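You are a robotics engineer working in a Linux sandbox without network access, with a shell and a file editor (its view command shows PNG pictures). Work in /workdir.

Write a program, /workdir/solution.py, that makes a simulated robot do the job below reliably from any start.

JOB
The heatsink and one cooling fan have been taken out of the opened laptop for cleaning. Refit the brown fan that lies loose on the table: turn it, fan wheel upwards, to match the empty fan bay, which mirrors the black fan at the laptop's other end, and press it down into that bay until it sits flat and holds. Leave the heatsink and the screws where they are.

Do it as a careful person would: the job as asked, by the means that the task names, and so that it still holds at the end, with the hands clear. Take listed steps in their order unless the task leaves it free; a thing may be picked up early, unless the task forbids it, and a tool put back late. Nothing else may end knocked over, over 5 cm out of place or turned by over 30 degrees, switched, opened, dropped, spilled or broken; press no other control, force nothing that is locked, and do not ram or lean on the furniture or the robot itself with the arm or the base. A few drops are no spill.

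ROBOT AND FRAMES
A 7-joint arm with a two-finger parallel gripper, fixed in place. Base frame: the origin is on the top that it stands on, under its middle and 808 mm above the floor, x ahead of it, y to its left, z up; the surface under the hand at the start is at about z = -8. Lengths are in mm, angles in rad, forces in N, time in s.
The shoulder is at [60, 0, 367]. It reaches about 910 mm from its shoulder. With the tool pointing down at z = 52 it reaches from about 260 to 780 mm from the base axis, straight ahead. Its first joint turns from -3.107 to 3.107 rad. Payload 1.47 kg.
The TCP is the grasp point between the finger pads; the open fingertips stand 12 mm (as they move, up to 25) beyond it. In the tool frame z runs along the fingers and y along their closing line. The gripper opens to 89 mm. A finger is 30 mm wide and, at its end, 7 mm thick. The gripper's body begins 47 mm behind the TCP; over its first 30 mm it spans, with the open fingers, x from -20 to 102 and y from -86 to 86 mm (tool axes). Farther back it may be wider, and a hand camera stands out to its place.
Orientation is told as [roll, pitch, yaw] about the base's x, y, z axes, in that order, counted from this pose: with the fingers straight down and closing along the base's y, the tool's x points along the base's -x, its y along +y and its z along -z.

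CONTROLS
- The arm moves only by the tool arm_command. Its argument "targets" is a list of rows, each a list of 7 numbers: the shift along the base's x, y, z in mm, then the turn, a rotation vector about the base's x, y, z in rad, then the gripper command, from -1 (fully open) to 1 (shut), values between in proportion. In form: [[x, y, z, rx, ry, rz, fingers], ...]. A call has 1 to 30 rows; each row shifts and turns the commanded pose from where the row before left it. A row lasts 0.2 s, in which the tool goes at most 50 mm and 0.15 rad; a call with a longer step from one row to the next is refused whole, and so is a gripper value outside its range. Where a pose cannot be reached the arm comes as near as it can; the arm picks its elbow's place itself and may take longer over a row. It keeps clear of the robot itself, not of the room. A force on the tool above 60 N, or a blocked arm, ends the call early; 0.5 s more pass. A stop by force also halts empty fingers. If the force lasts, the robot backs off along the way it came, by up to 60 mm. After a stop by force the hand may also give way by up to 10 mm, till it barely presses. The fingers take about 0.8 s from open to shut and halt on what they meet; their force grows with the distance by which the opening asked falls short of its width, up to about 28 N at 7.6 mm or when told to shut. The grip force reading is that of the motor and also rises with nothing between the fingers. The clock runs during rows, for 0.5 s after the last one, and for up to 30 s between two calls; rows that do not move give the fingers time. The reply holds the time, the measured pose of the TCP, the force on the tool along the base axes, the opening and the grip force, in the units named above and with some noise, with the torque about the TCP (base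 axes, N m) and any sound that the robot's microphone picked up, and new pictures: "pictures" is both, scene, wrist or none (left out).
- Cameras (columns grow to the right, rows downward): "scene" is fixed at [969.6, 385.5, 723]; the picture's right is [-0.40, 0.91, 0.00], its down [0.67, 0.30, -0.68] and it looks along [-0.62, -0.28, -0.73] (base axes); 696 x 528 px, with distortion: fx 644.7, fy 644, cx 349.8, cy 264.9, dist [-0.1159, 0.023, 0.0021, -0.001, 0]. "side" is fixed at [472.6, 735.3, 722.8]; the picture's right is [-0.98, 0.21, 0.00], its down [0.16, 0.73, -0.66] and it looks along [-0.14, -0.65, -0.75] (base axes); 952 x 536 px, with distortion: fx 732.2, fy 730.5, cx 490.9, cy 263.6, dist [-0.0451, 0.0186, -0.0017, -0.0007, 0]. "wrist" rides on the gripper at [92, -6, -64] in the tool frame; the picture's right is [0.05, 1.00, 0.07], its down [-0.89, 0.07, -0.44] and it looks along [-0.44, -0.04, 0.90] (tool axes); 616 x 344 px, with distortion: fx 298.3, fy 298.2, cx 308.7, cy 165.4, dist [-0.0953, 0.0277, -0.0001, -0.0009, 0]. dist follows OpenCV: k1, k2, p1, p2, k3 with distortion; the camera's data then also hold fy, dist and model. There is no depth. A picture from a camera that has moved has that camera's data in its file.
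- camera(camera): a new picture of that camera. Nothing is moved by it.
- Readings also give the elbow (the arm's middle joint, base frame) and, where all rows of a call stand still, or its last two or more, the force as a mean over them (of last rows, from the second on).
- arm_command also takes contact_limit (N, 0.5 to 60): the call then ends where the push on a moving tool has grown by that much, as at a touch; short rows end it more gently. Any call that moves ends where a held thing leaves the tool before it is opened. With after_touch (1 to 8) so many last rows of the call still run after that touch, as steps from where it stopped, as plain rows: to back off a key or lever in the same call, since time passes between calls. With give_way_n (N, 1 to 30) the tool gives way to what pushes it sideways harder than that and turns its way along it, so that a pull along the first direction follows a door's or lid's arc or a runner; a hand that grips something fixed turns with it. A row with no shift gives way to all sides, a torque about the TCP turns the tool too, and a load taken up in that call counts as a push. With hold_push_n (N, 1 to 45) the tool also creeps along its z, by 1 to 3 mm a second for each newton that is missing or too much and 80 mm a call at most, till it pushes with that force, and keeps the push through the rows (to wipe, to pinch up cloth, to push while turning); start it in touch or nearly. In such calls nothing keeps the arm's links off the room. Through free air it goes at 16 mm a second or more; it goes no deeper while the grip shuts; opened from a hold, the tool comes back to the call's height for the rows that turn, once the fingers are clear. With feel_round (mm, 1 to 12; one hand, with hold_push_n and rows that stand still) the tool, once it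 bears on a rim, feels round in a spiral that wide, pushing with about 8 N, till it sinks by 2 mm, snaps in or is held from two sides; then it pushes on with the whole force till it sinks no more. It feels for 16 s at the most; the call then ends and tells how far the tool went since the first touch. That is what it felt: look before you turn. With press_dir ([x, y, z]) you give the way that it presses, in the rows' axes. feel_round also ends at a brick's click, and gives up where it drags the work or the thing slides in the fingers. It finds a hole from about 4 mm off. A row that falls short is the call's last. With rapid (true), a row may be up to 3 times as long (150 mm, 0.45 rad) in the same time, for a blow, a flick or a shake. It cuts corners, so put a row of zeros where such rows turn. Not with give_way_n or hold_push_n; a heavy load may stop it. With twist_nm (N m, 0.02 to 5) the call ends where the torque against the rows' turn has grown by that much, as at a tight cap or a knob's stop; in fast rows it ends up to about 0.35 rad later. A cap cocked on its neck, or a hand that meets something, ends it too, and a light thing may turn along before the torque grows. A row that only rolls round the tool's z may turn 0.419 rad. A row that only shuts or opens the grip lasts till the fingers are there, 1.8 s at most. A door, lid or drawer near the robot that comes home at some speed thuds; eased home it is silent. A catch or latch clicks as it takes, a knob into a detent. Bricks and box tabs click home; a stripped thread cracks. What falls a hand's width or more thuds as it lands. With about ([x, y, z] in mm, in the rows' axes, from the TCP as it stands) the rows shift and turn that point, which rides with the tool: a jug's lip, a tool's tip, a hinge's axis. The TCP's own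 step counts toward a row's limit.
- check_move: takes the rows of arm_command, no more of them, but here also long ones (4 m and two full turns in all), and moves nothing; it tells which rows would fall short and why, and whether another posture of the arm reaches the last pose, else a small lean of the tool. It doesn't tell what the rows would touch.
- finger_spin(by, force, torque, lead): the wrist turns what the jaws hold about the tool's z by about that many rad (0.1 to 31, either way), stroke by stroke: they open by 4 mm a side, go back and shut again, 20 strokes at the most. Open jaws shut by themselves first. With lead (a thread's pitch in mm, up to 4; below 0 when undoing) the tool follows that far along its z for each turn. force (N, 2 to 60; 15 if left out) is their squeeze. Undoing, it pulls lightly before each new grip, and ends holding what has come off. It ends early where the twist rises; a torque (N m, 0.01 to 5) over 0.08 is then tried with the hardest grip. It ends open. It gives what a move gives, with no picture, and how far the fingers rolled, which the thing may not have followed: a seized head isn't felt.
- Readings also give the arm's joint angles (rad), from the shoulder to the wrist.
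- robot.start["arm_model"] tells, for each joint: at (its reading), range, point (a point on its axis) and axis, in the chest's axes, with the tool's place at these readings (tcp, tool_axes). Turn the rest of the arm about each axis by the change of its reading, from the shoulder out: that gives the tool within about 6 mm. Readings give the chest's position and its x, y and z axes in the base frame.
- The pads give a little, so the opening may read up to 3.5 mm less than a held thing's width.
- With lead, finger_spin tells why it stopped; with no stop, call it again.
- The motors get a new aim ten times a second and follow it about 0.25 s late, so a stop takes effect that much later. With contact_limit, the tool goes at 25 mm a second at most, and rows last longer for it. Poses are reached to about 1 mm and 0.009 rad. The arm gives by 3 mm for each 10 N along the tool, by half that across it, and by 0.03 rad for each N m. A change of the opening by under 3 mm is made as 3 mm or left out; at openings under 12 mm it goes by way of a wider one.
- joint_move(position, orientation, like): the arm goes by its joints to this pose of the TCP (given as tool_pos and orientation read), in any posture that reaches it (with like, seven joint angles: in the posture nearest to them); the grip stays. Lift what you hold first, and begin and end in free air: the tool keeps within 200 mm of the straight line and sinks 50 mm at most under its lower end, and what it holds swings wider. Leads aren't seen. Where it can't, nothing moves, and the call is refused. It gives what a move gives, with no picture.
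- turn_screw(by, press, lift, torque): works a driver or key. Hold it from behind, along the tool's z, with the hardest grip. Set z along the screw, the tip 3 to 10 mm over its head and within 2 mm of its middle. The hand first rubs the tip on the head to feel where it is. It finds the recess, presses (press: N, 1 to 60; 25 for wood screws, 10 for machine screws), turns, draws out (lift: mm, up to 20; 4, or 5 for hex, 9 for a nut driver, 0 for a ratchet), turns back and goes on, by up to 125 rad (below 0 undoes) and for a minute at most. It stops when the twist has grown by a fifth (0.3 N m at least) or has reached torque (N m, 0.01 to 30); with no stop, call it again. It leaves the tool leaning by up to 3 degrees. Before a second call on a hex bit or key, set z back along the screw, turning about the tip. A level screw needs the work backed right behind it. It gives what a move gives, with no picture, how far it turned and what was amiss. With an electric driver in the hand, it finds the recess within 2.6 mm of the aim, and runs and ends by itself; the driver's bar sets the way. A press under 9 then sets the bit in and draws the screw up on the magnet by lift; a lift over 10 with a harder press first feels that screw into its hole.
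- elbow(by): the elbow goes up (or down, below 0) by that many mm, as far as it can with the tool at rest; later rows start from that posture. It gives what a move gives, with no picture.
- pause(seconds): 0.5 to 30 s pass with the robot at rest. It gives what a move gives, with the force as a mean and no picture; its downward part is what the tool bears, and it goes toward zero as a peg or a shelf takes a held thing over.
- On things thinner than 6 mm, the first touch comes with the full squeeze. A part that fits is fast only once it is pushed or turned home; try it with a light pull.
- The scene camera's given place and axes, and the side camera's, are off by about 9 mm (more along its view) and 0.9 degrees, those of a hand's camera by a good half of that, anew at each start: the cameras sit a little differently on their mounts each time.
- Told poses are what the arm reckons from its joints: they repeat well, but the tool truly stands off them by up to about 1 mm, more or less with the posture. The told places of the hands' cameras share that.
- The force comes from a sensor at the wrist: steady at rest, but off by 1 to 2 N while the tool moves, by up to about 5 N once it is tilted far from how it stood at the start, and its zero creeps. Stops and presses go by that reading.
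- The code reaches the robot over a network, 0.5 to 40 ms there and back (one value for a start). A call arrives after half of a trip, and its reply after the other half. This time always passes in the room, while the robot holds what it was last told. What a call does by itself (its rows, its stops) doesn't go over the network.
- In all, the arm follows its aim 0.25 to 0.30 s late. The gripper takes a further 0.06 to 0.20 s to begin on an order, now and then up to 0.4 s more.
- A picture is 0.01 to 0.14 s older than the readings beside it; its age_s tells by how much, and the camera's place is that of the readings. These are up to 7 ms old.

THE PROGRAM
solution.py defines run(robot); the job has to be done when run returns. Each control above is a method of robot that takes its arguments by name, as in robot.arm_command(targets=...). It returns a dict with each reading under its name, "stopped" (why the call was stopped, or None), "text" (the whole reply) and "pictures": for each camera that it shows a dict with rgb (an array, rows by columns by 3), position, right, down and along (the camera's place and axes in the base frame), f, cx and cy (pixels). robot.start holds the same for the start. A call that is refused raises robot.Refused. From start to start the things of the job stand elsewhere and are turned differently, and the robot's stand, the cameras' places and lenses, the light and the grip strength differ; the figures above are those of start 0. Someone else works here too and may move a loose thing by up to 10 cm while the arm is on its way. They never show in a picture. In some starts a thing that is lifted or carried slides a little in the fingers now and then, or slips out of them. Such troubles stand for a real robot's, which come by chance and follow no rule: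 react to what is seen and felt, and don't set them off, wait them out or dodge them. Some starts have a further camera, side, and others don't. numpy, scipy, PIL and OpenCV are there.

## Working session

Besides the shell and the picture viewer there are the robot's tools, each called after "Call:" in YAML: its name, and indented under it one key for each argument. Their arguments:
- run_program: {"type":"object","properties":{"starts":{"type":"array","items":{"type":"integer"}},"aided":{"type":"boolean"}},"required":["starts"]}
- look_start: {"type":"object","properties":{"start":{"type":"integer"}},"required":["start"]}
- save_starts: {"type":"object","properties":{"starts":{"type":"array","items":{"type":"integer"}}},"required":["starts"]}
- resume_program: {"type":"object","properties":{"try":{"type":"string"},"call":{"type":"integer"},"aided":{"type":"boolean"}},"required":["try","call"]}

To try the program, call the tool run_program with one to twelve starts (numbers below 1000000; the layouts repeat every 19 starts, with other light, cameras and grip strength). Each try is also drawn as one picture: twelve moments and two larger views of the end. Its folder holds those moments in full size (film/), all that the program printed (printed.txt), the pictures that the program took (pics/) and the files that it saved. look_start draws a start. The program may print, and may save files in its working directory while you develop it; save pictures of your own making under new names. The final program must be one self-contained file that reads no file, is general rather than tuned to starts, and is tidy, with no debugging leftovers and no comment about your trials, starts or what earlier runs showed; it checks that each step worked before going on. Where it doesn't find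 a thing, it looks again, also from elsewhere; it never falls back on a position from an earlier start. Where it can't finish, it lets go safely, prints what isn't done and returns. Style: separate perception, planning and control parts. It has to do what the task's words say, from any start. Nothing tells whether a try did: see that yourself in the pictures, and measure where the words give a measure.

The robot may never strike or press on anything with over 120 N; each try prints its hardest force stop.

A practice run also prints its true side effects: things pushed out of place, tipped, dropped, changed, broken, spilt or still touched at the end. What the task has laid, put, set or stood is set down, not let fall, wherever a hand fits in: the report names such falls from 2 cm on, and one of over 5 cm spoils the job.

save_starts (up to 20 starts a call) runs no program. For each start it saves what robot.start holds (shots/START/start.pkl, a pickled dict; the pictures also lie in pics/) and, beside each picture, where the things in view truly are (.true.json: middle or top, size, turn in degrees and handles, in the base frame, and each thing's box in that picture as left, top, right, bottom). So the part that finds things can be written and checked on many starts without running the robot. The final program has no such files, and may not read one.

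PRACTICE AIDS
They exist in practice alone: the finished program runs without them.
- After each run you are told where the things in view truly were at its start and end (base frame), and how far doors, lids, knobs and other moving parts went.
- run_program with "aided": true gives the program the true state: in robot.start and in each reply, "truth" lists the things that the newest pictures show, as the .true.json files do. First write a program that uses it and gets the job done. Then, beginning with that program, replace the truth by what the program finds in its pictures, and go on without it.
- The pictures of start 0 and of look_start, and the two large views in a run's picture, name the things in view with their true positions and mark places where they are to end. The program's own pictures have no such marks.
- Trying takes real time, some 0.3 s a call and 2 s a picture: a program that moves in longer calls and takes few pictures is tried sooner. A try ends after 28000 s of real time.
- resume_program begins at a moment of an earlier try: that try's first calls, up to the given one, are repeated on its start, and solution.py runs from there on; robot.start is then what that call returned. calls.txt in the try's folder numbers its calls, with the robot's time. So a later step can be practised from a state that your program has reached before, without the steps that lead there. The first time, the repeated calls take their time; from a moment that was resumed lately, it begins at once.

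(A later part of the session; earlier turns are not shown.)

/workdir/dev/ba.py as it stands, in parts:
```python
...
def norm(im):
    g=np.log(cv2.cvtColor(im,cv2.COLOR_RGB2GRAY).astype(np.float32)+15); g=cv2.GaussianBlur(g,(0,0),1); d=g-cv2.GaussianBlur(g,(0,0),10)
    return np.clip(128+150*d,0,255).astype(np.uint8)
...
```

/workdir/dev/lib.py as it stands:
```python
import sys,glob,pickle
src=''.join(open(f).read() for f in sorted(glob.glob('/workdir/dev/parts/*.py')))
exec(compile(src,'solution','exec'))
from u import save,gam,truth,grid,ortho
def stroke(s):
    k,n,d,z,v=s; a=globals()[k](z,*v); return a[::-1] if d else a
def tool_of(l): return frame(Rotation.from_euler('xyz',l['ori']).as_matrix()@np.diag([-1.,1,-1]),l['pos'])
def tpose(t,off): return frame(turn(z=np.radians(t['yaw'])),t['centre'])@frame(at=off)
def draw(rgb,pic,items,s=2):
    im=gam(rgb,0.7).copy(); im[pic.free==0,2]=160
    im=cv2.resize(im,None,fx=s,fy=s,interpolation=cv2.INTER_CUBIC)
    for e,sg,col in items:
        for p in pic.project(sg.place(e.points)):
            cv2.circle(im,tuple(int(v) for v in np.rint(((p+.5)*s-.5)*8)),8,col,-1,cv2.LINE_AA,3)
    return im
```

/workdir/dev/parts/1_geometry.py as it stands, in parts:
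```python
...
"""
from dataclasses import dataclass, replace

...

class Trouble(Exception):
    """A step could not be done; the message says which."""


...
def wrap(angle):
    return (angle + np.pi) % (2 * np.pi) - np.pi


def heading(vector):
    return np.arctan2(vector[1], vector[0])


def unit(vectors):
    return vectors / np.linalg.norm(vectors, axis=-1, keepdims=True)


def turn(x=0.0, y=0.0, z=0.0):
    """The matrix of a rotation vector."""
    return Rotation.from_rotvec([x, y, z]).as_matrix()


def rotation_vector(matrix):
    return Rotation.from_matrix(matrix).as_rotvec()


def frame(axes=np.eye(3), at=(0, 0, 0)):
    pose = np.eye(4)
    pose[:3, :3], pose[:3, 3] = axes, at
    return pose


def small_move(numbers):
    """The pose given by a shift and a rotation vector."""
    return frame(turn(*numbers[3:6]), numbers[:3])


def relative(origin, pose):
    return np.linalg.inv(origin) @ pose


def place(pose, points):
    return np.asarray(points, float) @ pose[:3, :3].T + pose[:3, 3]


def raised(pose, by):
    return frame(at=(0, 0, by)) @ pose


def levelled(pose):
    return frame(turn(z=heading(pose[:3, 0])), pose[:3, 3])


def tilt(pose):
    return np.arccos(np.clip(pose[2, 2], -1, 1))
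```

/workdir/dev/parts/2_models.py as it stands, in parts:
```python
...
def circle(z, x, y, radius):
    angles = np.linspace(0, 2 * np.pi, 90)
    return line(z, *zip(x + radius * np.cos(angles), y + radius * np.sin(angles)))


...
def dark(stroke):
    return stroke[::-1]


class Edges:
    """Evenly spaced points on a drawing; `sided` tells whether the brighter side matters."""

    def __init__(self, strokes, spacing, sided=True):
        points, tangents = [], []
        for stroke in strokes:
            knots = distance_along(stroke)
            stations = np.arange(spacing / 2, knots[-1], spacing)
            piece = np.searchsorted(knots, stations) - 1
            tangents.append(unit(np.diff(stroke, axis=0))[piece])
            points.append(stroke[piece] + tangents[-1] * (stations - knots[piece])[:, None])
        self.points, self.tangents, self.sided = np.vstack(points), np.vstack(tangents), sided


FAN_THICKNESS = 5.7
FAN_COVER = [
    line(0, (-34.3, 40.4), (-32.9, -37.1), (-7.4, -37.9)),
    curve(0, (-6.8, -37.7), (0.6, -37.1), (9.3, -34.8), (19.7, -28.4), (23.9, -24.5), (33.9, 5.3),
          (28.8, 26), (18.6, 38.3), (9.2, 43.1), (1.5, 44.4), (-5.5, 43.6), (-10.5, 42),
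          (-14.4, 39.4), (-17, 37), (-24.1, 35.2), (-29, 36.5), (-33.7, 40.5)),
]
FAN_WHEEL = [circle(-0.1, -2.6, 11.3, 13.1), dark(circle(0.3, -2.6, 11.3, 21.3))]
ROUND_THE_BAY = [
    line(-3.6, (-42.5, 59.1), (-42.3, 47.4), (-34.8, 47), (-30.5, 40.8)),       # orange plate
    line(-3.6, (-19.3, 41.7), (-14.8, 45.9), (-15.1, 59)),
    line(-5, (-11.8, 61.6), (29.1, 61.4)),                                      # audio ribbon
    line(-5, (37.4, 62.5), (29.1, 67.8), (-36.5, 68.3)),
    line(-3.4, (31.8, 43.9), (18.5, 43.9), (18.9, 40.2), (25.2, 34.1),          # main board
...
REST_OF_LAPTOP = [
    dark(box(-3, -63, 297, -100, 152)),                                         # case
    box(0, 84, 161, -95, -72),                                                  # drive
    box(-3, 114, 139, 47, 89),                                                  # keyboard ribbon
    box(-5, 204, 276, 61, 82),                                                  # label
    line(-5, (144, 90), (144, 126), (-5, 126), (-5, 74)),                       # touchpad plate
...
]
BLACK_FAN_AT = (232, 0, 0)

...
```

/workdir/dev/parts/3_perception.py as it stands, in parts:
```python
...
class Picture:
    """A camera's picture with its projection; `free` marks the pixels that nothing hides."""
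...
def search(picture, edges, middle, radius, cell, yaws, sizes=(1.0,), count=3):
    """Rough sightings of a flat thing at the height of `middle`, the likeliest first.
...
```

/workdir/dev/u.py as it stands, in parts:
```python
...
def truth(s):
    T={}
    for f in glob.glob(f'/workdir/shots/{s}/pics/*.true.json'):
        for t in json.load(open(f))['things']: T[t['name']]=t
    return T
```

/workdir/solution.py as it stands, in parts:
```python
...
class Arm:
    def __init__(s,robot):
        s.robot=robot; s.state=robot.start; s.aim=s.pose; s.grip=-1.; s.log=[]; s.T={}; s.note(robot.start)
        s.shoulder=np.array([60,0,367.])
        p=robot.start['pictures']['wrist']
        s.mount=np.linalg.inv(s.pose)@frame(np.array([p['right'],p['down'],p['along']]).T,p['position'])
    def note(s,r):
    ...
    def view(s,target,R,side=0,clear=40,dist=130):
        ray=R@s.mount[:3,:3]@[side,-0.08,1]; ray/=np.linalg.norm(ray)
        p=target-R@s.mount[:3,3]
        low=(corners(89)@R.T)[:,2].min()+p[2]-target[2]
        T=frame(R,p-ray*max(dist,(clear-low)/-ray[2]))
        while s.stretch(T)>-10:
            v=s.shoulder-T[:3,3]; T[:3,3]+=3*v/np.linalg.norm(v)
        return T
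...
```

View /workdir/pics/a.png

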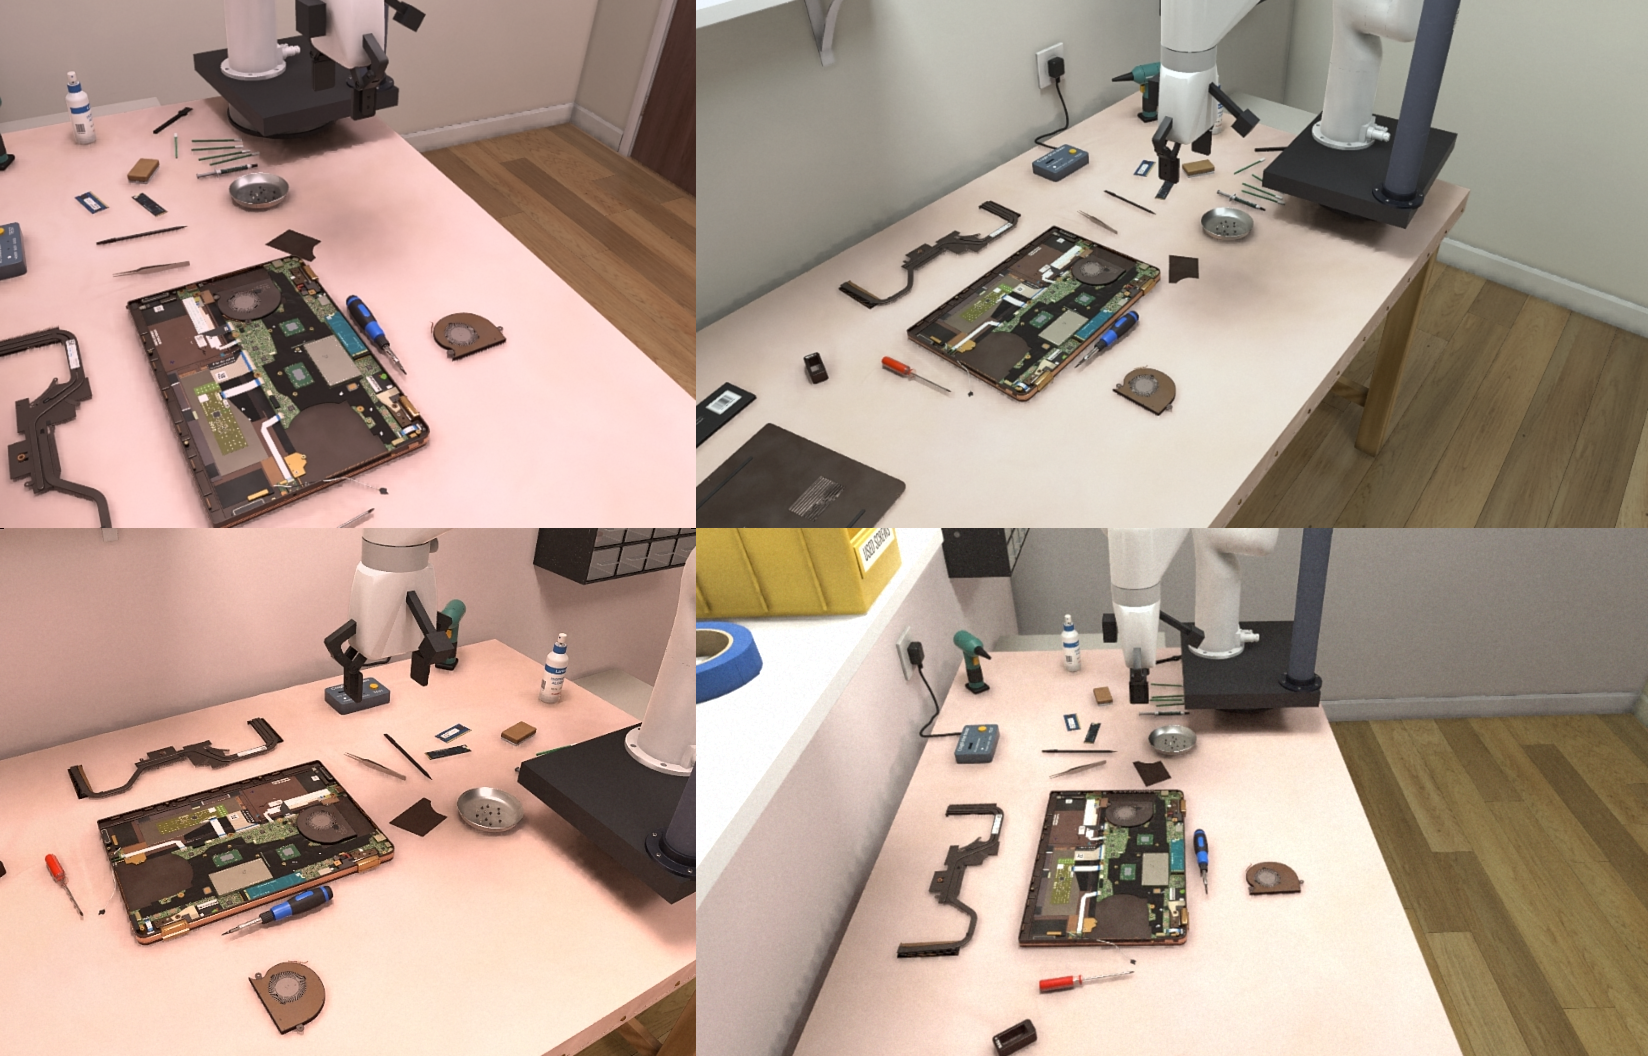

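```bash
cd /workdir/dev; cat > t3.py <<'E'
from lib import *
import time,os
AFAR=Edges([dark(s) for s in FAN_COVER]+FAN_WHEEL[:1],1.5)
for s in sorted(map(int,os.listdir('../shots')))[int(sys.argv[1])::2]:
    st=pickle.load(open(f'../shots/{s}/start.pkl','rb')); T=truth(s); out=f'{s:6d}'
    seat=tpose(T['opened laptop'],[-117.9,-26.3,3]); fan=tpose(T['brown cooling fan'],[0,0,3]) if 'brown cooling fan' in T else seat@frame(at=(60,-240,0))
    for cam in ('scene','side'):
        if cam not in st['pictures']: continue
        p=Picture(st['pictures'][cam]); t=time.time()
        c=search(p,LAPTOP,np.array([60,0,10.]),950,3,np.radians(np.arange(0,360,3)),count=2); t1=time.time()-t
        r=relative(seat,c[0].pose); out+=f' | L {np.linalg.norm(r[:2,3]):3.0f} {np.degrees(heading(r[:,0])):2.0f} {c[0].support:.2f} {c[1].support:.2f}'
        t=time.time()
        c=search(p,AFAR,np.array([60,0,0.]),950,2,np.radians(np.arange(0,360,8)),count=2); t2=time.time()-t
        k=[i for i,x in enumerate(c) if np.linalg.norm(relative(fan,x.pose)[:2,3])<60]
        r=relative(fan,c[k[0] if k else 0].pose); out+=f' F {k} {np.degrees(heading(r[:,0])):3.0f} {c[0].support:.2f} {c[1].support:.2f}'
    print(out,flush=True)
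print(t1,t2)
E
python t3.py 0 > o0 & python t3.py 1 > o1; wait; cat o0 o1
```

```text
     0 | L  10 -0 0.64 0.28 F [0]  -4 0.68 0.57 | L   7 -0 0.69 0.28 F [0]  -4 0.59 0.54
     2 | L  46  1 0.55 0.26 F [0]  -5 0.66 0.50 | L  11  1 0.54 0.23 F [0]   3 0.60 0.54
     4 | L  17 -1 0.53 0.32 F [0]   1 0.61 0.49 | L  11 -1 0.60 0.24 F [0]   1 0.67 0.51
     6 | L   4  1 0.65 0.28 F [0]   4 0.66 0.48 | L   8  1 0.56 0.23 F [] 180 0.55 0.54
     8 | L  20 -0 0.56 0.30 F [] 175 0.56 0.53 | L  12 -0 0.58 0.28 F [0]  -1 0.69 0.54
    10 | L   9  1 0.60 0.26 F [0]   8 0.64 0.51 | L  10  1 0.51 0.24 F [0]   8 0.66 0.57
    12 | L  12  1 0.69 0.27 F [0]  18 0.56 0.49 | L  14  1 0.53 0.26 F [0]   2 0.58 0.55
    14 | L   9 -0 0.55 0.23 F [0]  -1 0.59 0.52 | L   1 -0 0.68 0.27 F [0]  15 0.55 0.51
    16 | L   4 -1 0.53 0.24 F [0]  -6 0.61 0.51 | L   7 -1 0.57 0.26 F [0]  -6 0.62 0.53
    18 | L  24  2 0.59 0.28 F [0]  -6 0.60 0.56 | L  23 -1 0.62 0.28 F [0]  -6 0.60 0.50
    21 | L  18  1 0.63 0.29 F [0]   0 0.65 0.55 | L  12  1 0.64 0.28 F [0]   0 0.67 0.48
    28 | L   4  1 0.54 0.22 F [0]   3 0.59 0.55 | L  13  1 0.60 0.23 F [0]   3 0.64 0.52
    32 | L  15 -0 0.48 0.25 F [0]   2 0.60 0.55 | L  18 -0 0.58 0.26 F [0]  -6 0.60 0.55
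    47 | L  40  1 0.49 0.27 F [0]   3 0.74 0.54 | L  15  1 0.52 0.25 F [1]  35 0.55 0.54
  1001 | L  25 -0 0.66 0.28 F [0]  -4 0.71 0.52 | L   7 -0 0.67 0.30 F [0]  20 0.54 0.51
  1003 | L  22  1 0.58 0.26 F [0]  35 0.58 0.52 | L   7  1 0.63 0.30 F [0]  19 0.55 0.50
 50005 | L   7 -1 0.63 0.27 F [0]  16 0.53 0.51 | L  20  2 0.51 0.21 F [0]   0 0.66 0.56
999990 | L   6  1 0.55 0.22 F [1]  32 0.56 0.53 | L   6  1 0.66 0.29 F [0]  24 0.54 0.50
999992 | L   9  1 0.62 0.28 F [1]  20 0.55 0.53 | L  13  1 0.52 0.24 F [0]   4 0.63 0.56
999994 | L  17  3 0.63 0.29 F [0]  20 0.56 0.51 | L  10  3 0.53 0.24 F [0]  12 0.57 0.53
1.3748364448547363 0.9808626174926758
     1 | L  13  1 0.51 0.21 F [] 173 0.55 0.54 | L  19 -2 0.61 0.30 F [0]  -3 0.67 0.52
     3 | L  12  1 0.59 0.27 F [] 180 0.58 0.54 | L  12  1 0.69 0.30 F [0]  20 0.55 0.53
     5 | L  23  0 0.58 0.24 F [1]  -4 0.55 0.55 | L   6  0 0.64 0.27 F [0]   4 0.56 0.49
     7 | L   6  1 0.63 0.31 F [0]  21 0.55 0.52 | L   9  1 0.51 0.23 F [0]   5 0.59 0.53
     9 | L   5 -2 0.52 0.24 F [0]   3 0.61 0.52 | L  11  1 0.63 0.26 F [0]   3 0.65 0.52
    11 | L  19  1 0.64 0.25 F [0]  -3 0.60 0.52 | L   5  1 0.53 0.26 F [1]  61 0.53 0.53
    13 | L  14 -0 0.60 0.27 F [0]  20 0.59 0.53 | L   5 -0 0.66 0.28 F [0]  20 0.56 0.55
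    15 | L  18  1 0.67 0.29 F [0]   3 0.61 0.52 | L   6  1 0.63 0.30 F [0]   3 0.64 0.49
    17 | L  21 -1 0.64 0.28 F [0]  -2 0.63 0.50 | L   7  2 0.61 0.31 F [0]  22 0.57 0.49
    19 | L  19 -0 0.65 0.27 F [0]   4 0.56 0.53 | L  14 -0 0.66 0.28 F [0]  -4 0.70 0.51
    27 | L   9 -0 0.66 0.27 F [0]  -1 0.69 0.51 | L  11 -0 0.54 0.24 F [0]  -1 0.63 0.52
    29 | L  15  1 0.62 0.25 F [0]  20 0.55 0.49 | L  12  1 0.63 0.27 F [0]   4 0.58 0.51
    46 | L  29 -0 0.46 0.22 F [0]  -3 0.73 0.54 | L  21 -0 0.64 0.27 F [] -11 0.53 0.47
  1000 | L  21  1 0.65 0.26 F [0]  -3 0.66 0.51 | L   7  1 0.60 0.30 F [0]  29 0.60 0.50
  1002 | L  11 -0 0.42 0.21 F [] 175 0.55 0.53 | L  12 -0 0.51 0.28 F [0]  -1 0.66 0.55
 50004 | L  15  1 0.47 0.23 F [0]  27 0.54 0.54 | L   6  1 0.65 0.29 F [0]  19 0.54 0.49
 50006 | L   6  2 0.68 0.29 F [0]  22 0.56 0.51 | L  17 -1 0.61 0.27 F [0]  -2 0.67 0.48
999991 | L  22  1 0.57 0.28 F [0]   3 0.63 0.54 | L  17  1 0.64 0.27 F [0]   3 0.69 0.56
999993 | L  14  2 0.65 0.27 F [0]   0 0.61 0.54 | L   6  2 0.62 0.25 F [] 176 0.54 0.51
1.6755344867706299 1.0456814765930176
```

```bash
cd /workdir/dev; cat > t4.py <<'E'
from lib import *
import time,os
big=[s*1.04 for s in FAN_COVER]
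V={'shape':(FAN_SHAPE,2),'shape1.5':(FAN_SHAPE,1.5),'big':(Edges(big+FAN_WHEEL,1,False),2),'big1.5':(Edges(big+FAN_WHEEL,1,False),1.5),
'sidedbig':(Edges([dark(s) for s in big]+FAN_WHEEL,1),2),'sidedbig1.5':(Edges([dark(s) for s in big]+FAN_WHEEL,1),1.5),'sidedbig+hub':(Edges([dark(s) for s in big]+FAN_WHEEL+FAN_WHEEL[:1],1),1.5)}
res={k:[] for k in list(V)[int(sys.argv[1])::2]}
for s in sorted(map(int,os.listdir('../shots'))):
    st=pickle.load(open(f'../shots/{s}/start.pkl','rb')); T=truth(s)
    seat=tpose(T['opened laptop'],[-117.9,-26.3,3]); fan=tpose(T['brown cooling fan'],[0,0,3]) if 'brown cooling fan' in T else seat@frame(at=(60,-240,0))
    for cam in ('scene','side'):
        p=Picture(st['pictures'][cam])
        for k in res:
            c=search(p,V[k][0],place(seat,[117,26,-8]),600,V[k][1],np.radians(np.arange(0,360,8)),count=5)
            near=[np.linalg.norm(relative(fan,x.pose)[:2,3])<80 for x in c]
            res[k].append([max([x.support for x,n in zip(c,near) if n==w]+[0]) for w in (True,False)])
for k,r in res.items():
    r=np.array(r); print(k,np.percentile(r[:,0],[0,10,50]).round(2),np.percentile(r[:,1],[50,100]).round(2),np.sort(r[:,0]-r[:,1])[[0,1,2,8,39]].round(2))
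E
python t4.py 0 > o0 & python t4.py 1 > o1; wait; cat o0 o1
```

```text
shape [0.45 0.51 0.54] [0.43 0.52] [-0.05 -0.01  0.01  0.04  0.11]
big [0.41 0.52 0.55] [0.44 0.49] [-0.09  0.04  0.04  0.08  0.12]
sidedbig [0.   0.48 0.54] [0.39 0.46] [-0.42  0.05  0.06  0.08  0.14]
sidedbig+hub [0.37 0.47 0.54] [0.36 0.43] [-0.    0.07  0.09  0.11  0.17]
shape1.5 [0.44 0.48 0.53] [0.38 0.46] [-0.02  0.02  0.02  0.06  0.14]
big1.5 [0.37 0.48 0.54] [0.4  0.46] [-0.05  0.06  0.06  0.08  0.13]
sidedbig1.5 [0.35 0.46 0.52] [0.36 0.43] [-0.01  0.04  0.07  0.1   0.16]
```

```bash
cd /workdir/dev; mkdir -p old; cp parts/*.py old/; python - <<'E'
import re
s=open('parts/1_geometry.py').read()
s=s.replace('''class Trouble(Exception):
    """A step could not be done; the message says which."""''','''class Setback(Exception):
    """A step did not work; the message says what was seen or felt."""''')
open('parts/1_geometry.py','w').write(s.rstrip()+'\n\n\n')
s=open('parts/2_models.py').read()
s=s[:s.index('BLACK_FAN_AT')]+'''LAPTOP_MIDDLE = (117, 26, 0)
BLACK_FAN_MIDDLE = (232, 0, 0)

FAN = Edges(FAN_COVER + [FAN_HUB, FAN_INTAKE], 1.0, sided=False)
FAN_FROM_AFAR = Edges([dark(1.04 * stroke) for stroke in FAN_COVER] + [FAN_HUB, FAN_HUB, FAN_INTAKE], 1.0)
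BAY = Edges(ROUND_THE_BAY, 1.5)
LAPTOP = Edges(ROUND_THE_BAY + REST_OF_LAPTOP, 2.0)


'''
s=s.replace('FAN_WHEEL = [circle(-0.1, -2.6, 11.3, 13.1), dark(circle(0.3, -2.6, 11.3, 21.3))]','''WHEEL_MIDDLE = (-2.6, 11.3)
FAN_HUB = circle(-0.1, *WHEEL_MIDDLE, 13.1)
FAN_INTAKE = dark(circle(0.3, *WHEEL_MIDDLE, 21.3))
FAN_SILHOUETTE = [dark(1.04 * stroke) for stroke in FAN_COVER]
''').replace('[dark(1.04 * stroke) for stroke in FAN_COVER] + [','FAN_SILHOUETTE + [')
s=s.replace('''"""Evenly spaced points on a drawing; `sided` tells whether the brighter side matters."""''','''"""Evenly spaced points on a drawing. `sided`: a coarse search can rely on the brighter side."""''')
s=s.replace('''np.vstack(tangents), sided
''','''np.vstack(tangents), sided
        self.extent = np.linalg.norm(self.points, axis=1).max()
''')
open('parts/2_models.py','w').write(s)
E
cat > parts/3_perception.py <<'E'
# ======================================================================================
# Perception
# ======================================================================================

# How far a first guess may be off, as a shift and a turn.
THING_DOUBT = np.array([5, 5, 5, 0.1, 0.1, 0.1])
MOUNT_DOUBT = np.array([8, 8, 8, 0.012, 0.012, 0.012])
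SIZE_DOUBT = 0.04


class Picture:
    """A camera's picture with its projection; `free` marks the pixels that nothing hides."""

    def __init__(self, data, mount_error=np.eye(4)):
        axes = Rotation.from_matrix(np.array([data["right"], data["down"], data["along"]]).T)
        self.told_pose = frame(axes.as_matrix(), data["position"])
        self.pose = self.told_pose @ mount_error
        self.focal = np.array([data["f"], data.get("fy", data["f"])])
        self.centre = np.array([data["cx"], data["cy"]])
        self.distortion = data.get("dist", np.zeros(5))
        grey = cv2.cvtColor(np.asarray(data["rgb"], np.float32), cv2.COLOR_RGB2GRAY)
        self.shade = cv2.GaussianBlur(np.log(grey + 20), (0, 0), 0.6)
        self.free = np.zeros(grey.shape, np.uint8)
        self.free[3:-3, 3:-3] = 1

    def project(self, points, pose=None):
        pose = self.pose if pose is None else pose
        local = (points - pose[:3, 3]) @ pose[:3, :3]
        depth = np.maximum(local[..., 2], 1.0)
        x, y = np.clip(local[..., 0] / depth, -3, 3), np.clip(local[..., 1] / depth, -3, 3)
        k1, k2, p1, p2, k3 = self.distortion
        r2 = np.minimum(x * x + y * y, 2.5)
        radial = 1 + r2 * (k1 + r2 * (k2 + r2 * k3))
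        bent = [x * radial + 2 * p1 * x * y + p2 * (r2 + 2 * x * x),
                y * radial + 2 * p2 * x * y + p1 * (r2 + 2 * y * y)]
        return np.stack(bent, -1) * self.focal + self.centre

    def hide(self, corners):
        """Leave out what lies behind a convex body."""
        hull = cv2.convexHull(self.project(corners).astype(np.int32))
        cv2.fillConvexPoly(self.free, hull, 0)

    def shows(self, pixels):
        rows, columns = self.free.shape
        index = np.clip(np.rint(pixels), 0, [columns - 1, rows - 1]).astype(int)
        return self.free[index[..., 1], index[..., 0]] > 0

    def sample(self, pixels, blur=0.0):
        shade = cv2.GaussianBlur(self.shade, (0, 0), blur) if blur > 0.5 else self.shade
        return cv2.remap(shade, pixels.astype(np.float32), None, cv2.INTER_CUBIC,
                         borderMode=cv2.BORDER_REPLICATE)

    def pixels_per_mm(self, point):
        return self.focal[0] / np.linalg.norm(point - self.pose[:3, 3])


@dataclass(frozen=True)
class Sighting:
    """Where a thing is, its size against its drawing, and the share of its edges found."""
    pose: np.ndarray
    size: float = 1.0
    support: float = 0.0

    @property
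    def at(self):
        return self.pose[:3, 3]

    def place(self, points):
        return place(self.pose, self.size * np.asarray(points, float))


def search(picture, edges, guess, radius, swing, cell, zooms=(1.0,), count=3):
    """Rough sightings of a level thing within `radius` and `swing` of a guess, the best first.

    The picture is redrawn from above, and its edge directions are correlated with the thing's.
    The zooms stand for other heights than that of the guess.
    """
    half = int((radius + max(zooms) * guess.size * edges.extent) / cell) + 2
    side = fft.next_fast_len(2 * half)
    offsets = np.stack(np.meshgrid(*[(np.arange(side) - half) * cell] * 2, [0]), -1)[:, :, 0]
    pixels = picture.project(guess.at + offsets)
    shade = picture.sample(pixels, 0.4 * cell * picture.pixels_per_mm(guess.at))
    down, across = np.gradient(cv2.GaussianBlur(shade, (0, 0), 0.8))
    slope = (across + 1j * down) * picture.shows(pixels)
    strength = np.abs(slope) / (np.abs(slope) + 0.04)
    order = 1 if edges.sided else 2
    field = fft.fft2((strength * np.exp(1j * order * np.angle(slope))).astype(np.complex64))

    steps = 2 * int(np.ceil(swing * edges.extent / (4 * cell))) + 1
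    yaws = heading(guess.pose[:3, 0]) + np.linspace(-swing, swing, steps)
    trials = [(yaw, zoom) for yaw in yaws for zoom in zooms]
    best, choice = np.full((side, side), -1.0, np.float32), np.zeros((side, side), int)
    for index, (yaw, zoom) in enumerate(trials):
        cells = np.rint(edges.points @ turn(z=yaw).T * zoom * guess.size / cell).astype(int)
        normals = heading(edges.tangents.T) + yaw + np.pi / 2
        stencil = np.zeros((side, side), np.complex64)
        np.add.at(stencil, (cells[:, 1], cells[:, 0]), np.exp(1j * order * normals))
        score = fft.ifft2(field * np.conj(fft.fft2(stencil))).real / len(cells)
        choice[score > best] = index
        best = np.maximum(best, score)

    best[np.linalg.norm(offsets, axis=-1) > radius] = -np.inf
    eye, found = picture.pose[:3, 3], []
    for _ in range(count):
        peak = np.unravel_index(np.argmax(best), best.shape)
        yaw, zoom = trials[choice[peak]]
        at = eye + (guess.at + offsets[peak] - eye) / zoom
        found.append(Sighting(frame(turn(z=yaw), at), guess.size, best[peak]))
        best[np.linalg.norm(offsets - offsets[peak], axis=-1) < radius / 10] = -np.inf
    return found


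def match_edges(picture, edges, sighting, span):
    """Seek each expected edge point across its edge, up to `span` pixels to either side.

    Gives the points found, their pixels, their normals, and how many were in view.
    """
    pixels = picture.project(sighting.place(edges.points))
    shown = picture.shows(pixels)
    points, pixels = edges.points[shown], pixels[shown]
    if not len(points):
        return points, pixels, pixels, 0
    along = unit(picture.project(sighting.place(points + edges.tangents[shown])) - pixels)
    normals = along[:, ::-1] * [1, -1]
    steps = np.arange(-span - 0.5, span + 0.6, 0.5)
    across = pixels[:, None] + steps[:, None] * normals[:, None]
    profile = np.mean([picture.sample(across + k * along[:, None]) for k in (-1.5, 0, 1.5)], 0)
    slope = np.gradient(profile, 0.5, axis=1)
    before, here, after = slope[:, :-2], slope[:, 1:-1], slope[:, 2:]
    merit = np.sqrt(np.abs(here)) * np.exp(-0.7 * (steps[1:-1] / span) ** 2)
    merit *= (here > before) & (here >= after) & (here > 0.02)
    rows = np.flatnonzero(merit.max(axis=1) > 0)
    peak = rows, merit[rows].argmax(axis=1)
    bend = before[peak] - 2 * here[peak] + after[peak]
    shift = steps[1:-1][peak[1]] + 0.25 * (before[peak] - after[peak]) / np.minimum(bend, -1e-9)
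    return points[rows], pixels[rows] + shift[:, None] * normals[rows], normals[rows], len(points)


def refine(picture, edges, guess, doubt=THING_DOUBT):
    """Move a sighting until the thing's edges lie on those in the picture."""
    def moved(change):
        return replace(guess, pose=guess.pose @ small_move(change * doubt))

    def misses(change):
        return np.sum((picture.project(moved(change).place(points)) - pixels) * normals, axis=1)

    best = np.zeros(6)
    for reach in (4, 2.5, 1.5, 1, 0.7):
        span = max(2, np.ceil(reach * picture.pixels_per_mm(guess.at)))
        points, pixels, normals, in_view = match_edges(picture, edges, moved(best), span)
        for _ in range(2):
            weights = 1 / np.hypot(1, 4 * misses(best) / span)
            best = least_squares(lambda change: np.r_[weights * misses(change), span / 2 * change],
                                 best, max_nfev=3).x
    support = np.sum(np.abs(misses(best)) < 0.8) / max(in_view, 120)
    return replace(moved(best), support=support)


def find(picture, edges, guess, radius, swing):
    """The best sighting of a thing in a picture of the hand's camera, or None."""
    cell = np.clip(2 / picture.pixels_per_mm(guess.at), 1, 2)
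    rough = search(picture, edges, guess, radius, swing, cell, zooms=(0.92, 0.96, 1, 1.04, 1.08))
    best = max((refine(picture, edges, each) for each in [guess] + rough), key=lambda s: s.support)
    return best if best.support > 0.6 else None


def spot(pictures, edges, guess, radius, cell):
    """Rough sightings from the fixed cameras' pictures, the best first."""
    found = [each for picture in pictures
             for each in search(picture, edges, guess, radius, np.pi, cell)]
    return sorted((each for each in found if each.support > 0.33), key=lambda s: -s.support)


def calibrate(views):
    """The seat, and the error of the hand camera's mount, that agree with all (picture, bay) views."""
    def unpack(change):
        seat = Sighting(views[0][1].pose @ small_move(change[:6] * THING_DOUBT),
                        1 + change[6] * SIZE_DOUBT)
        return seat, small_move(change[7:] * MOUNT_DOUBT)

    def misses(change):
        seat, mount_error = unpack(change)
        each = []
        for picture, bay in views:
            seen = picture.project(bay.place(BAY.points))
            expected = picture.project(seat.place(BAY.points), picture.told_pose @ mount_error)
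            each.append((expected - seen)[picture.shows(seen)].ravel())
        return np.concatenate(each)

    best = least_squares(lambda change: np.r_[misses(change), 2 * change], np.zeros(13)).x
    if np.std(misses(best)) > 1.5:
        raise Setback("the views of the laptop disagree")
    return unpack(best)


def misfit(fan, seat):
    """How far the fan's rim is from its seated place at the most: sideways, and in height."""
    gaps = fan.place(FAN.points) - seat.place(FAN.points)
    return np.linalg.norm(gaps[:, :2], axis=1).max(), np.abs(gaps[:, 2]).max()


E
cat > parts/4_planning.py <<'E'
# ======================================================================================
# Planning
# ======================================================================================

SHOULDER = np.array([60.0, 0.0, 367.0])
ARM_LENGTH = 641        # shoulder to wrist, a little short of fully stretched
HAND_LENGTH = 247       # wrist to TCP, along the tool
WRIST_OFFSET = 76       # wrist to TCP, across the tool
FULL_OPENING = 89
TOOL_DOWN = np.diag([-1.0, 1.0, -1.0])

# Ways to take the fan by its sides: heading of the tool's x, middle and width.
FAN_WAISTS = ((np.pi / 2, (0.2, 5.3), 69.2), (0.0, (1.0, 3.3), 83.5))
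# Leans of the hand, which add reach, and how far from a finger's lower corner its pad then bears.
LEANS = ((0.0, 15.0), (0.35, 4.5), (0.56, 2.0), (0.78, 0.0))


def fingertip(opening):
    """How far the fingertips stand beyond the TCP."""
    return np.interp(opening, [0, 20, 40, 66, 78, 89], [24.1, 25, 23.9, 19.5, 16.1, 11.9])


def finger_corners(opening, side):
    """Corners of a hull round one finger, in the tool's frame."""
    sections = ((-1, 13, 9), (12, 16, 12), (45, 17, 25))
    return [(x, side * (opening / 2 + y), fingertip(opening) - back)
            for back, half_width, thickness in sections
            for x in (-half_width, half_width) for y in (0, thickness)]


def pointing(yaw, lean):
    """Tool axes with x heading along `yaw` and the fingers leaning that way from straight down."""
    return turn(z=yaw + np.pi) @ TOOL_DOWN @ turn(y=lean)


def azimuth(point):
    return heading(point - SHOULDER)


def twist(pose):
    """The angle that the last joint takes at a pose, roughly."""
    return wrap(azimuth(pose[:3, 3]) - heading(pose[:3, 0]))


def reachable(pose):
    along = pose[:3, 2]
    wrist = pose[:3, 3] - HAND_LENGTH * along - SHOULDER
    return np.linalg.norm(wrist - WRIST_OFFSET * unit(wrist - wrist @ along * along)) < ARM_LENGTH


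def drawn_in(pose):
    """The pose, brought toward the shoulder until the arm reaches it."""
    while not reachable(pose):
        pose = frame(at=unit(SHOULDER - pose[:3, 3])) @ pose
    return pose


def in_workspace(point):
    return 280 < np.linalg.norm((point - SHOULDER)[:2]) < 900


def viewpoint(mount, target, distance, roll=0.0, lean=0.0, aside=0.0):
    """A tool pose whose camera sees the target above the fingers, these staying well over it."""
    lean += np.interp(np.linalg.norm((target - SHOULDER)[:2]), [580, 760], [0, 0.56])
    axes = pointing(azimuth(target), lean) @ turn(z=roll)
    ray = axes @ mount[:3, :3] @ unit(np.array([aside, -0.08, 1]))
    eye = axes @ mount[:3, 3]
    fingers = finger_corners(FULL_OPENING, -1) + finger_corners(FULL_OPENING, 1)
    least_height = 30 + eye[2] - place(frame(axes), fingers)[:, 2].min()
    return drawn_in(frame(axes, target - ray * max(distance, least_height / -ray[2]) - eye))


def route(start, goal, last_joint, step):
    """Poses that lead round the base to the goal, and don't wind the last joint past its end."""
    swing = wrap(azimuth(goal[:3, 3]) - azimuth(start[:3, 3]))
    yaw = swing + last_joint + wrap(twist(start) - last_joint) - twist(goal)
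    rest = rotation_vector((turn(z=yaw) @ start[:3, :3]).T @ goal[:3, :3])
    spoke = start[:3, 3] - SHOULDER
    shift = turn(z=-swing) @ (goal[:3, 3] - SHOULDER) - spoke
    radius = max(np.linalg.norm(spoke[:2]), np.linalg.norm((spoke + shift)[:2]))
    length = np.hypot(np.linalg.norm(shift), swing * radius)
    count = 1 + int(max(length / step, (abs(yaw) + np.linalg.norm(rest)) / 0.14))
    return [drawn_in(frame(turn(z=part * yaw) @ start[:3, :3] @ turn(*part * rest),
                           SHOULDER + turn(z=part * swing) @ (spoke + part * shift)))
            for part in np.arange(1, count + 1) / count]


@dataclass(frozen=True)
class Grip:
    """A way to stand the fingers on either side of the fan; `middle` is in the fan's frame."""
    yaw: float
    lean: float
    bearing: float
    middle: tuple
    width: float

    def straddling(self, fan, point, opening):
        """The tool's pose with the fingertips on either side of a point of the fan."""
        axes = pointing(self.yaw, self.lean)
        pad = axes @ (-15, 0, fingertip(opening)) + turn(z=self.yaw) @ (self.bearing, 0, 0)
        return fan.pose @ frame(axes, fan.size * np.array(point) - pad)

    def holding(self, fan):
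        return self.straddling(fan, (*self.middle, -FAN_THICKNESS), self.width)


def plan_grips(fan, seat):
    """For each waist of the fan the best grip that works both there and at the seat."""
    grips = []
    for yaw, middle, width in FAN_WAISTS:
        options = []
        for (lean, bearing), flip in product(LEANS, (0, np.pi)):
            grip = Grip(yaw + flip, lean, bearing, middle, width * fan.size)
            poses = grip.holding(fan), grip.holding(seat)
            wound = max(abs(twist(pose)) for pose in poses)
            if all(map(reachable, poses)) and wound < 2.8 and grip.width < FULL_OPENING - 1:
                options.append((lean, wound, grip))
        if options:
            grips.append(min(options, key=lambda option: option[:2])[2])
    if not grips:
        raise Setback("the fan or its bay is out of reach")
    return sorted(grips, key=lambda grip: grip.lean)


def at_rest(thing):
    """A lying thing's sighting, without a tilt that is too slight to be told from none."""
    return replace(thing, pose=levelled(thing.pose)) if tilt(thing.pose) < 0.03 else thing


def places_round(seat):
    """Places over and round the laptop from which to look for the fan."""
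    ring = [(300 * np.cos(angle), 240 * np.sin(angle), 0) for angle in np.arange(8) * -np.pi / 4]
    return [seat.at, *seat.place(np.add(LAPTOP_MIDDLE, [(0, 0, 0)] + ring))]


E
cat > parts/5_control.py <<'E'
# ======================================================================================
# Control
# ======================================================================================

class Arm:
    """The arm, its gripper and the cameras, in terms of poses and openings."""

    def __init__(self, robot):
        self.robot = robot
        self.reading = robot.start
        self.asked_opening = FULL_OPENING
        self.sounds = []
        self.told_mount = relative(self.pose, Picture(robot.start["pictures"]["wrist"]).pose)
        self.mount_error = np.eye(4)

    @property
    def pose(self):
        axes = Rotation.from_euler("xyz", self.reading["orientation"]).as_matrix() @ TOOL_DOWN
        return frame(axes, self.reading["tool_pos"])

    @property
    def opening(self):
        return self.reading["opening"]

    @property
    def holds(self):
        return self.asked_opening == 0 and self.opening > 30

    def send(self, rows, **options):
        """Run rows of shift and turn; gives why they were stopped, or None."""
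        fingers = 1 - 2 * float(self.asked_opening) / FULL_OPENING
        for first in range(0, len(rows), 30):
            targets = [[*map(float, row), fingers] for row in rows[first:first + 30]]
            try:
                self.reading = self.robot.arm_command(targets=targets, **options)
            except self.robot.Refused as refusal:
                raise Setback(f"a move was refused: {refusal}") from refusal
            if self.reading.get("heard"):
                self.sounds.append(str(self.reading["heard"]))
            if self.reading["stopped"]:
                return self.reading["stopped"]
        return None

    def move(self, *goals, step=35):
        """Go through free air to the last of the goals, by way of the others."""
        poses, last_joint = [self.pose], self.reading["joint angles"][-1]
        for goal in goals:
            poses += route(poses[-1], goal, last_joint, step)
            last_joint = twist(goal)
        rows = [np.r_[b[:3, 3] - a[:3, 3], rotation_vector(b[:3, :3] @ a[:3, :3].T)]
                for a, b in zip(poses, poses[1:])]
        stopped = self.send(rows + [np.zeros(6)] * 2)
        if stopped or np.linalg.norm(self.pose[:3, 3] - poses[-1][:3, 3]) > 10:
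            raise Setback(f"a move ended early: {stopped or 'it fell short'}")

    def travel(self, goal, step=35):
        """Move to the goal, crossing at the greater of the two heights."""
        climb = goal[2, 3] - self.pose[2, 3]
        self.move(raised(self.pose, climb) if climb > 0 else raised(goal, -climb), goal, step=step)

    def push_down(self, distance, force):
        """Go down slowly until the push has grown to `force`; tells whether it did."""
        rows = [(0, 0, -1, 0, 0, 0)] * max(1, round(distance))
        return bool(self.send(rows, contact_limit=force))

    def set_opening(self, opening):
        self.asked_opening = min(opening, FULL_OPENING)
        self.send([np.zeros(6)])

    def hand_picture(self):
        picture = Picture(self.robot.camera(camera="wrist")["pictures"]["wrist"], self.mount_error)
        for side in (-1, 1):
            picture.hide(place(self.pose, finger_corners(self.opening, side)))
        return picture

    def room_pictures(self):
        return [Picture(self.robot.camera(camera=name)["pictures"][name])
                for name in self.robot.start["pictures"] if name != "wrist"]

    def look_at(self, target, distance, *posture):
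        self.asked_opening = FULL_OPENING
        self.travel(viewpoint(self.told_mount @ self.mount_error, target, distance, *posture))
        return self.hand_picture()


E
cat > parts/6_job.py <<'E'
# ======================================================================================
# The job
# ======================================================================================

FAR_VIEW, NEAR_VIEW = 230, 130
# Roll, lean and sideways aim of the views that show both the seat and the camera's mount.
SURVEY_POSTURES = ((0, 0, 0), (0.7, 0, 0), (0, -0.26, 0), (-0.7, 0, 0), (0, 0.21, 0),
                   (0, 0, 0.4), (0, 0, -0.4))
CARRY_HEIGHT, HOVER_HEIGHT = 22, 8      # of the fan over its seated place
PRESS_OPENING = 44                      # the fingertips bear on the cover, beside the wheel
PRESS_FORCES = (6, 13, 20)
ROUNDS = 14


class Job:
    def __init__(self, robot):
        self.arm = Arm(robot)
        self.seat = None        # where the fan belongs
        self.fan = None         # where it was last seen
        self.taken_at = None    # the tool's pose when it last took the fan
        self.pressed = False    # since the fan was last taken
        self.snapped = False

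    def do(self):
        """Look how things stand and take the next step, until the fan is seen to be home."""
        for _ in range(ROUNDS):
            try:
                if self.seat is None:
                    self.survey_bay()
                self.locate_fan()
                sideways, height = misfit(self.fan, self.seat)
                if self.pressed and max(sideways, height) < (2.0 if self.snapped else 1.0):
                    return True
                if sideways < 2.5 and not self.pressed:
                    self.press_fan()
                else:
                    self.pick_fan()
                    self.lay_fan_in()
            except Setback as setback:
                print(f"Setback: {setback}.")
                self.let_go()
        return False

    # ---- looking ----

    def survey_bay(self):
        seat, views = self.find_bay(), []
        for posture in SURVEY_POSTURES:
            picture = self.arm.look_at(seat.place((20, -5, 0)), NEAR_VIEW, *posture)
            bay = find(picture, BAY, seat, 40, 0.04)
            if bay:
                views.append((picture, bay))
        if len(views) < len(SURVEY_POSTURES) - 1:
            raise Setback("the bay was lost from sight")
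        self.seat, self.arm.mount_error = calibrate(views)

    def find_bay(self):
        home = self.arm.pose
        for swing in (0, 0.4, -0.4):
            if swing:
                self.arm.travel(frame(turn(z=swing)) @ home)
            for laptop in spot(self.arm.room_pictures(), LAPTOP, Sighting(frame(at=(60, 0, 10))), 950, 3):
                if in_workspace(laptop.at):
                    bay = find(self.arm.look_at(laptop.at, FAR_VIEW), BAY, laptop, 130, 0.1)
                    if bay:
                        return replace(bay, pose=levelled(bay.pose))
        raise Setback("the laptop's empty fan bay was not found")

    def places_to_look(self):
        if self.fan:
            yield self.fan.at
        middle = replace(self.seat, pose=frame(at=self.seat.place(LAPTOP_MIDDLE) - (0, 0, 8)))
        for fan in spot(self.arm.room_pictures(), FAN_FROM_AFAR, middle, 500, 1.5)[:3]:
            yield fan.at
        yield from places_round(self.seat)

    def locate_fan(self):
        if self.fan and self.inspect_fan(self.fan):
            return
        for target in filter(in_workspace, self.places_to_look()):
            guess = replace(self.seat, pose=frame(at=(*target[:2], self.seat.at[2])))
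            fan = find(self.arm.look_at(guess.at, FAR_VIEW), FAN, guess, 200, np.pi)
            if fan and self.inspect_fan(fan):
                return
        raise Setback("the brown fan was not found")

    def inspect_fan(self, guess):
        picture = self.arm.look_at(guess.at, NEAR_VIEW)
        fan = find(picture, FAN, guess, 40, 0.3)
        if fan:
            self.fan = fan
            if np.linalg.norm(fan.at - self.seat.at) < 15:
                self.check_seat(picture)
        return fan is not None

    def check_seat(self, picture):
        """Measure the seat anew in a picture that shows the fan too, so that their errors cancel."""
        picture.hide(self.fan.place(1.1 * FAN.points))
        seat = refine(picture, BAY, self.seat, doubt=np.array([3, 3, 1, 0.002, 0.002, 0.03]))
        self.seat = seat if seat.support > 0.5 else None
        if self.seat is None:
            raise Setback("the bay is not seen where it was")

    def check_hold(self):
        """See how the fan sits in the fingers; gives the tool's pose that would seat it."""
        picture = self.arm.hand_picture()
        fan = find(picture, FAN, self.fan, 25, 0.15) if self.arm.holds else None
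        if fan is None:
            raise Setback("the fan is not seen in the fingers")
        self.fan = fan
        self.check_seat(picture)
        return self.seat.pose @ relative(fan.pose, self.arm.pose)

    # ---- handling ----

    def pick_fan(self):
        arm = self.arm
        grips = plan_grips(at_rest(self.fan), self.seat)
        grip = grips[self.missed_grips % len(grips)]
        arm.asked_opening = min(grip.width + 11, FULL_OPENING)
        arm.travel(raised(grip.holding(at_rest(self.fan)), 22))
        fan = find(arm.hand_picture(), FAN, self.fan, 20, 0.1)
        if fan is None or misfit(fan, self.fan)[0] > 6:
            raise Setback("the fan is not seen where it was")
        self.fan = fan

        hold = grip.holding(at_rest(fan))
        growth = fingertip(grip.width) - fingertip(arm.opening)
        arm.move(raised(hold @ frame(at=(0, 0, growth)), 22))
        arm.push_down(25, 3)
        self.missed_grips += 1
        self.taken_at = arm.pose @ frame(at=(0, 0, -growth))
        if self.taken_at[2, 3] - hold[2, 3] > FAN_THICKNESS - 0.5:
            raise Setback("the fingers met something before they were beside the fan")
        arm.move(self.taken_at)
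        arm.set_opening(0)
        if abs(arm.opening - grip.width) > 4:
            arm.set_opening(grip.width + 11)
            raise Setback("the fingers did not close on the fan's width")
        self.missed_grips -= 1
        self.pressed = self.snapped = False

    def carry(self, goal, step):
        in_hand = relative(self.arm.pose, self.fan.pose)
        try:
            self.arm.travel(goal, step)
        finally:
            self.fan = replace(self.fan, pose=self.arm.pose @ in_hand)

    def lay_fan_in(self):
        arm = self.arm
        seated = self.seat.pose @ relative(at_rest(self.fan).pose, arm.pose)
        self.carry(raised(arm.pose, max(10, seated[2, 3] + CARRY_HEIGHT - arm.pose[2, 3])), 10)
        self.carry(raised(seated, CARRY_HEIGHT), 25)
        seated = self.check_hold()
        for _ in range(3):
            self.carry(raised(seated, HOVER_HEIGHT + 2), 10)
            self.carry(raised(self.check_hold(), HOVER_HEIGHT), 10)
            in_hand = relative(arm.pose, self.fan.pose)
            arm.push_down(HOVER_HEIGHT + 3, 3)
            self.fan = replace(self.fan, pose=arm.pose @ in_hand)
            seated = self.check_hold()
            if misfit(self.fan, self.seat)[0] < 1.2:
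                break
        self.release()
        self.fan = self.seat

    def release(self):
        self.arm.set_opening(self.arm.opening + 7)
        self.arm.move(raised(self.arm.pose, 25), step=10)

    def press_fan(self):
        arm = self.arm
        arm.asked_opening = PRESS_OPENING * self.fan.size
        grip = plan_grips(self.seat, self.seat)[0]
        on_cover = grip.straddling(self.seat, (*WHEEL_MIDDLE, 0), arm.asked_opening)
        arm.travel(raised(on_cover, 8))
        arm.sounds.clear()
        for force in PRESS_FORCES:
            if not arm.push_down(20, force):
                raise Setback("the fingers felt no fan under them")
            if any("snap" in sound or "click" in sound for sound in arm.sounds):
                self.snapped = True
                break
        self.pressed = True
        arm.move(raised(arm.pose, 25), step=10)

    def let_go(self):
        """Put a held fan back where it was taken, and lift the hand off the work."""
        arm = self.arm
        arm.send([np.zeros(6)] * 4)
        if arm.holds:
            self.carry(raised(self.taken_at, 15), 25)
            arm.push_down(25, 3)
            self.release()
        else:
            arm.move(raised(arm.pose, 25), step=10)


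def run(robot):
    job = Job(robot)
    done = job.do()
    job.arm.move(raised(job.arm.pose, 80))
    print("The brown fan sits in its bay." if done else "Not done: the brown fan is not seated in its bay.")
E
sed -i 's/^from dataclasses import dataclass, replace/from dataclasses import dataclass, replace\nfrom itertools import product/' parts/1_geometry.py
sed -i 's/^        self.snapped = False$/        self.snapped = False\n        self.missed_grips = 0/' parts/6_job.py
cat > debug_tail.py <<'E'


# ---------------- development logging ----------------
import pickle as _pk, time as _tm, traceback as _tb
_log=[]; _out=None
def _say(*a): print(*a,file=_out,flush=True)
def _sh(r): return f'{np.round(r[:3,3],2).tolist()} {np.degrees(rotation_vector(r[:3,:3])).round(1).tolist()}'
def _wrap(owner,name,after,before=None):
    f=owner[name] if isinstance(owner,dict) else getattr(owner,name)
    def g(*a,**k):
        if before: before(*a,**k)
        t=_tm.process_time(); r=f(*a,**k); g.dt=_tm.process_time()-t
        if after: after(r,*a,**k)
        return r
    owner.__setitem__(name,g) if isinstance(owner,dict) else setattr(owner,name,g)
_sup=[]
_wrap(globals(),'refine',lambda r,*a,**k:_sup.append(round(float(r.support),2)))
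_wrap(globals(),'find',lambda r,p,e,*a,**k:_say('   find',len(_log)-1,'BAY' if e is BAY else 'FAN',_sup,r and _sh(r.pose),'%.1fs'%find.dt),lambda *a,**k:_sup.clear())
_wrap(globals(),'spot',lambda r,*a:_say('   spot',[(s.at.round().tolist(),round(float(s.support),2)) for s in r],'%.1fs'%spot.dt))
_wrap(globals(),'calibrate',lambda r,*a:_say('   CAL',_sh(r[0].pose),round(r[0].size,4),'mount',_sh(r[1])))
_wrap(globals(),'plan_grips',lambda r,*a:_say('   grips',[(round(g.yaw,1),g.lean) for g in r]))
_wrap(Job,'check_seat',lambda r,j,*a:_say('   REL',_sh(relative(j.seat.pose,j.fan.pose)),np.round(misfit(j.fan,j.seat),2).tolist(),'sup %.2f %.2f'%(j.fan.support,j.seat.support)))
def _sent(r,a,rows,**k):
    s=a.reading
    if r or k or 'heard' in s or 'out of reach' in s['text'] or len(rows)==1:
        _say('   send',s['clock'],k,s['tool_pos'],s['ft_force'],s['opening'],s.get('heard'),(r or '')[:50],'OUT OF REACH'*('out of reach' in s['text']))
_wrap(Arm,'send',_sent)
for _n in ('survey_bay','locate_fan','pick_fan','lay_fan_in','release','press_fan','let_go'):
    if hasattr(Job,_n): _wrap(Job,_n,None,lambda j,*a,_n=_n,**k:_say(_n,j.arm.reading['clock']))
class _Robot:
    def __init__(s,r): s._r=r; s._last=r.start
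    def __getattr__(s,n): return getattr(s._r,n)
    def arm_command(s,**k): s._last=s._r.arm_command(**k); return s._last
    def camera(s,camera):
        r=s._r.camera(camera=camera); l=s._last
        _log.append(dict(tag=camera,pic=r['pictures'][camera],pos=l['tool_pos'],ori=l['orientation'],opening=l['opening'],q=l['joint angles'],T={t['name']:t for t in r.get('truth') or []}))
        return r
_run=run
def run(robot):
    global _out
    _out=open('out.txt','w')
    try: _run(_Robot(robot))
    except Exception: _say(_tb.format_exc()); raise
    finally: _pk.dump(_log,open('log.pkl','wb'))
E
cat > build.sh <<'E'
#!/bin/bash
cd /workdir/dev; cat parts/*.py "$@" > ../solution.py; python -c "import ast;ast.parse(open('/workdir/solution.py').read())"; cd ..; python -c "import solution"; rm -rf __pycache__; wc -l solution.py
E
chmod +x build.sh; ./build.sh debug_tail.py
```

```text
846 solution.py
```

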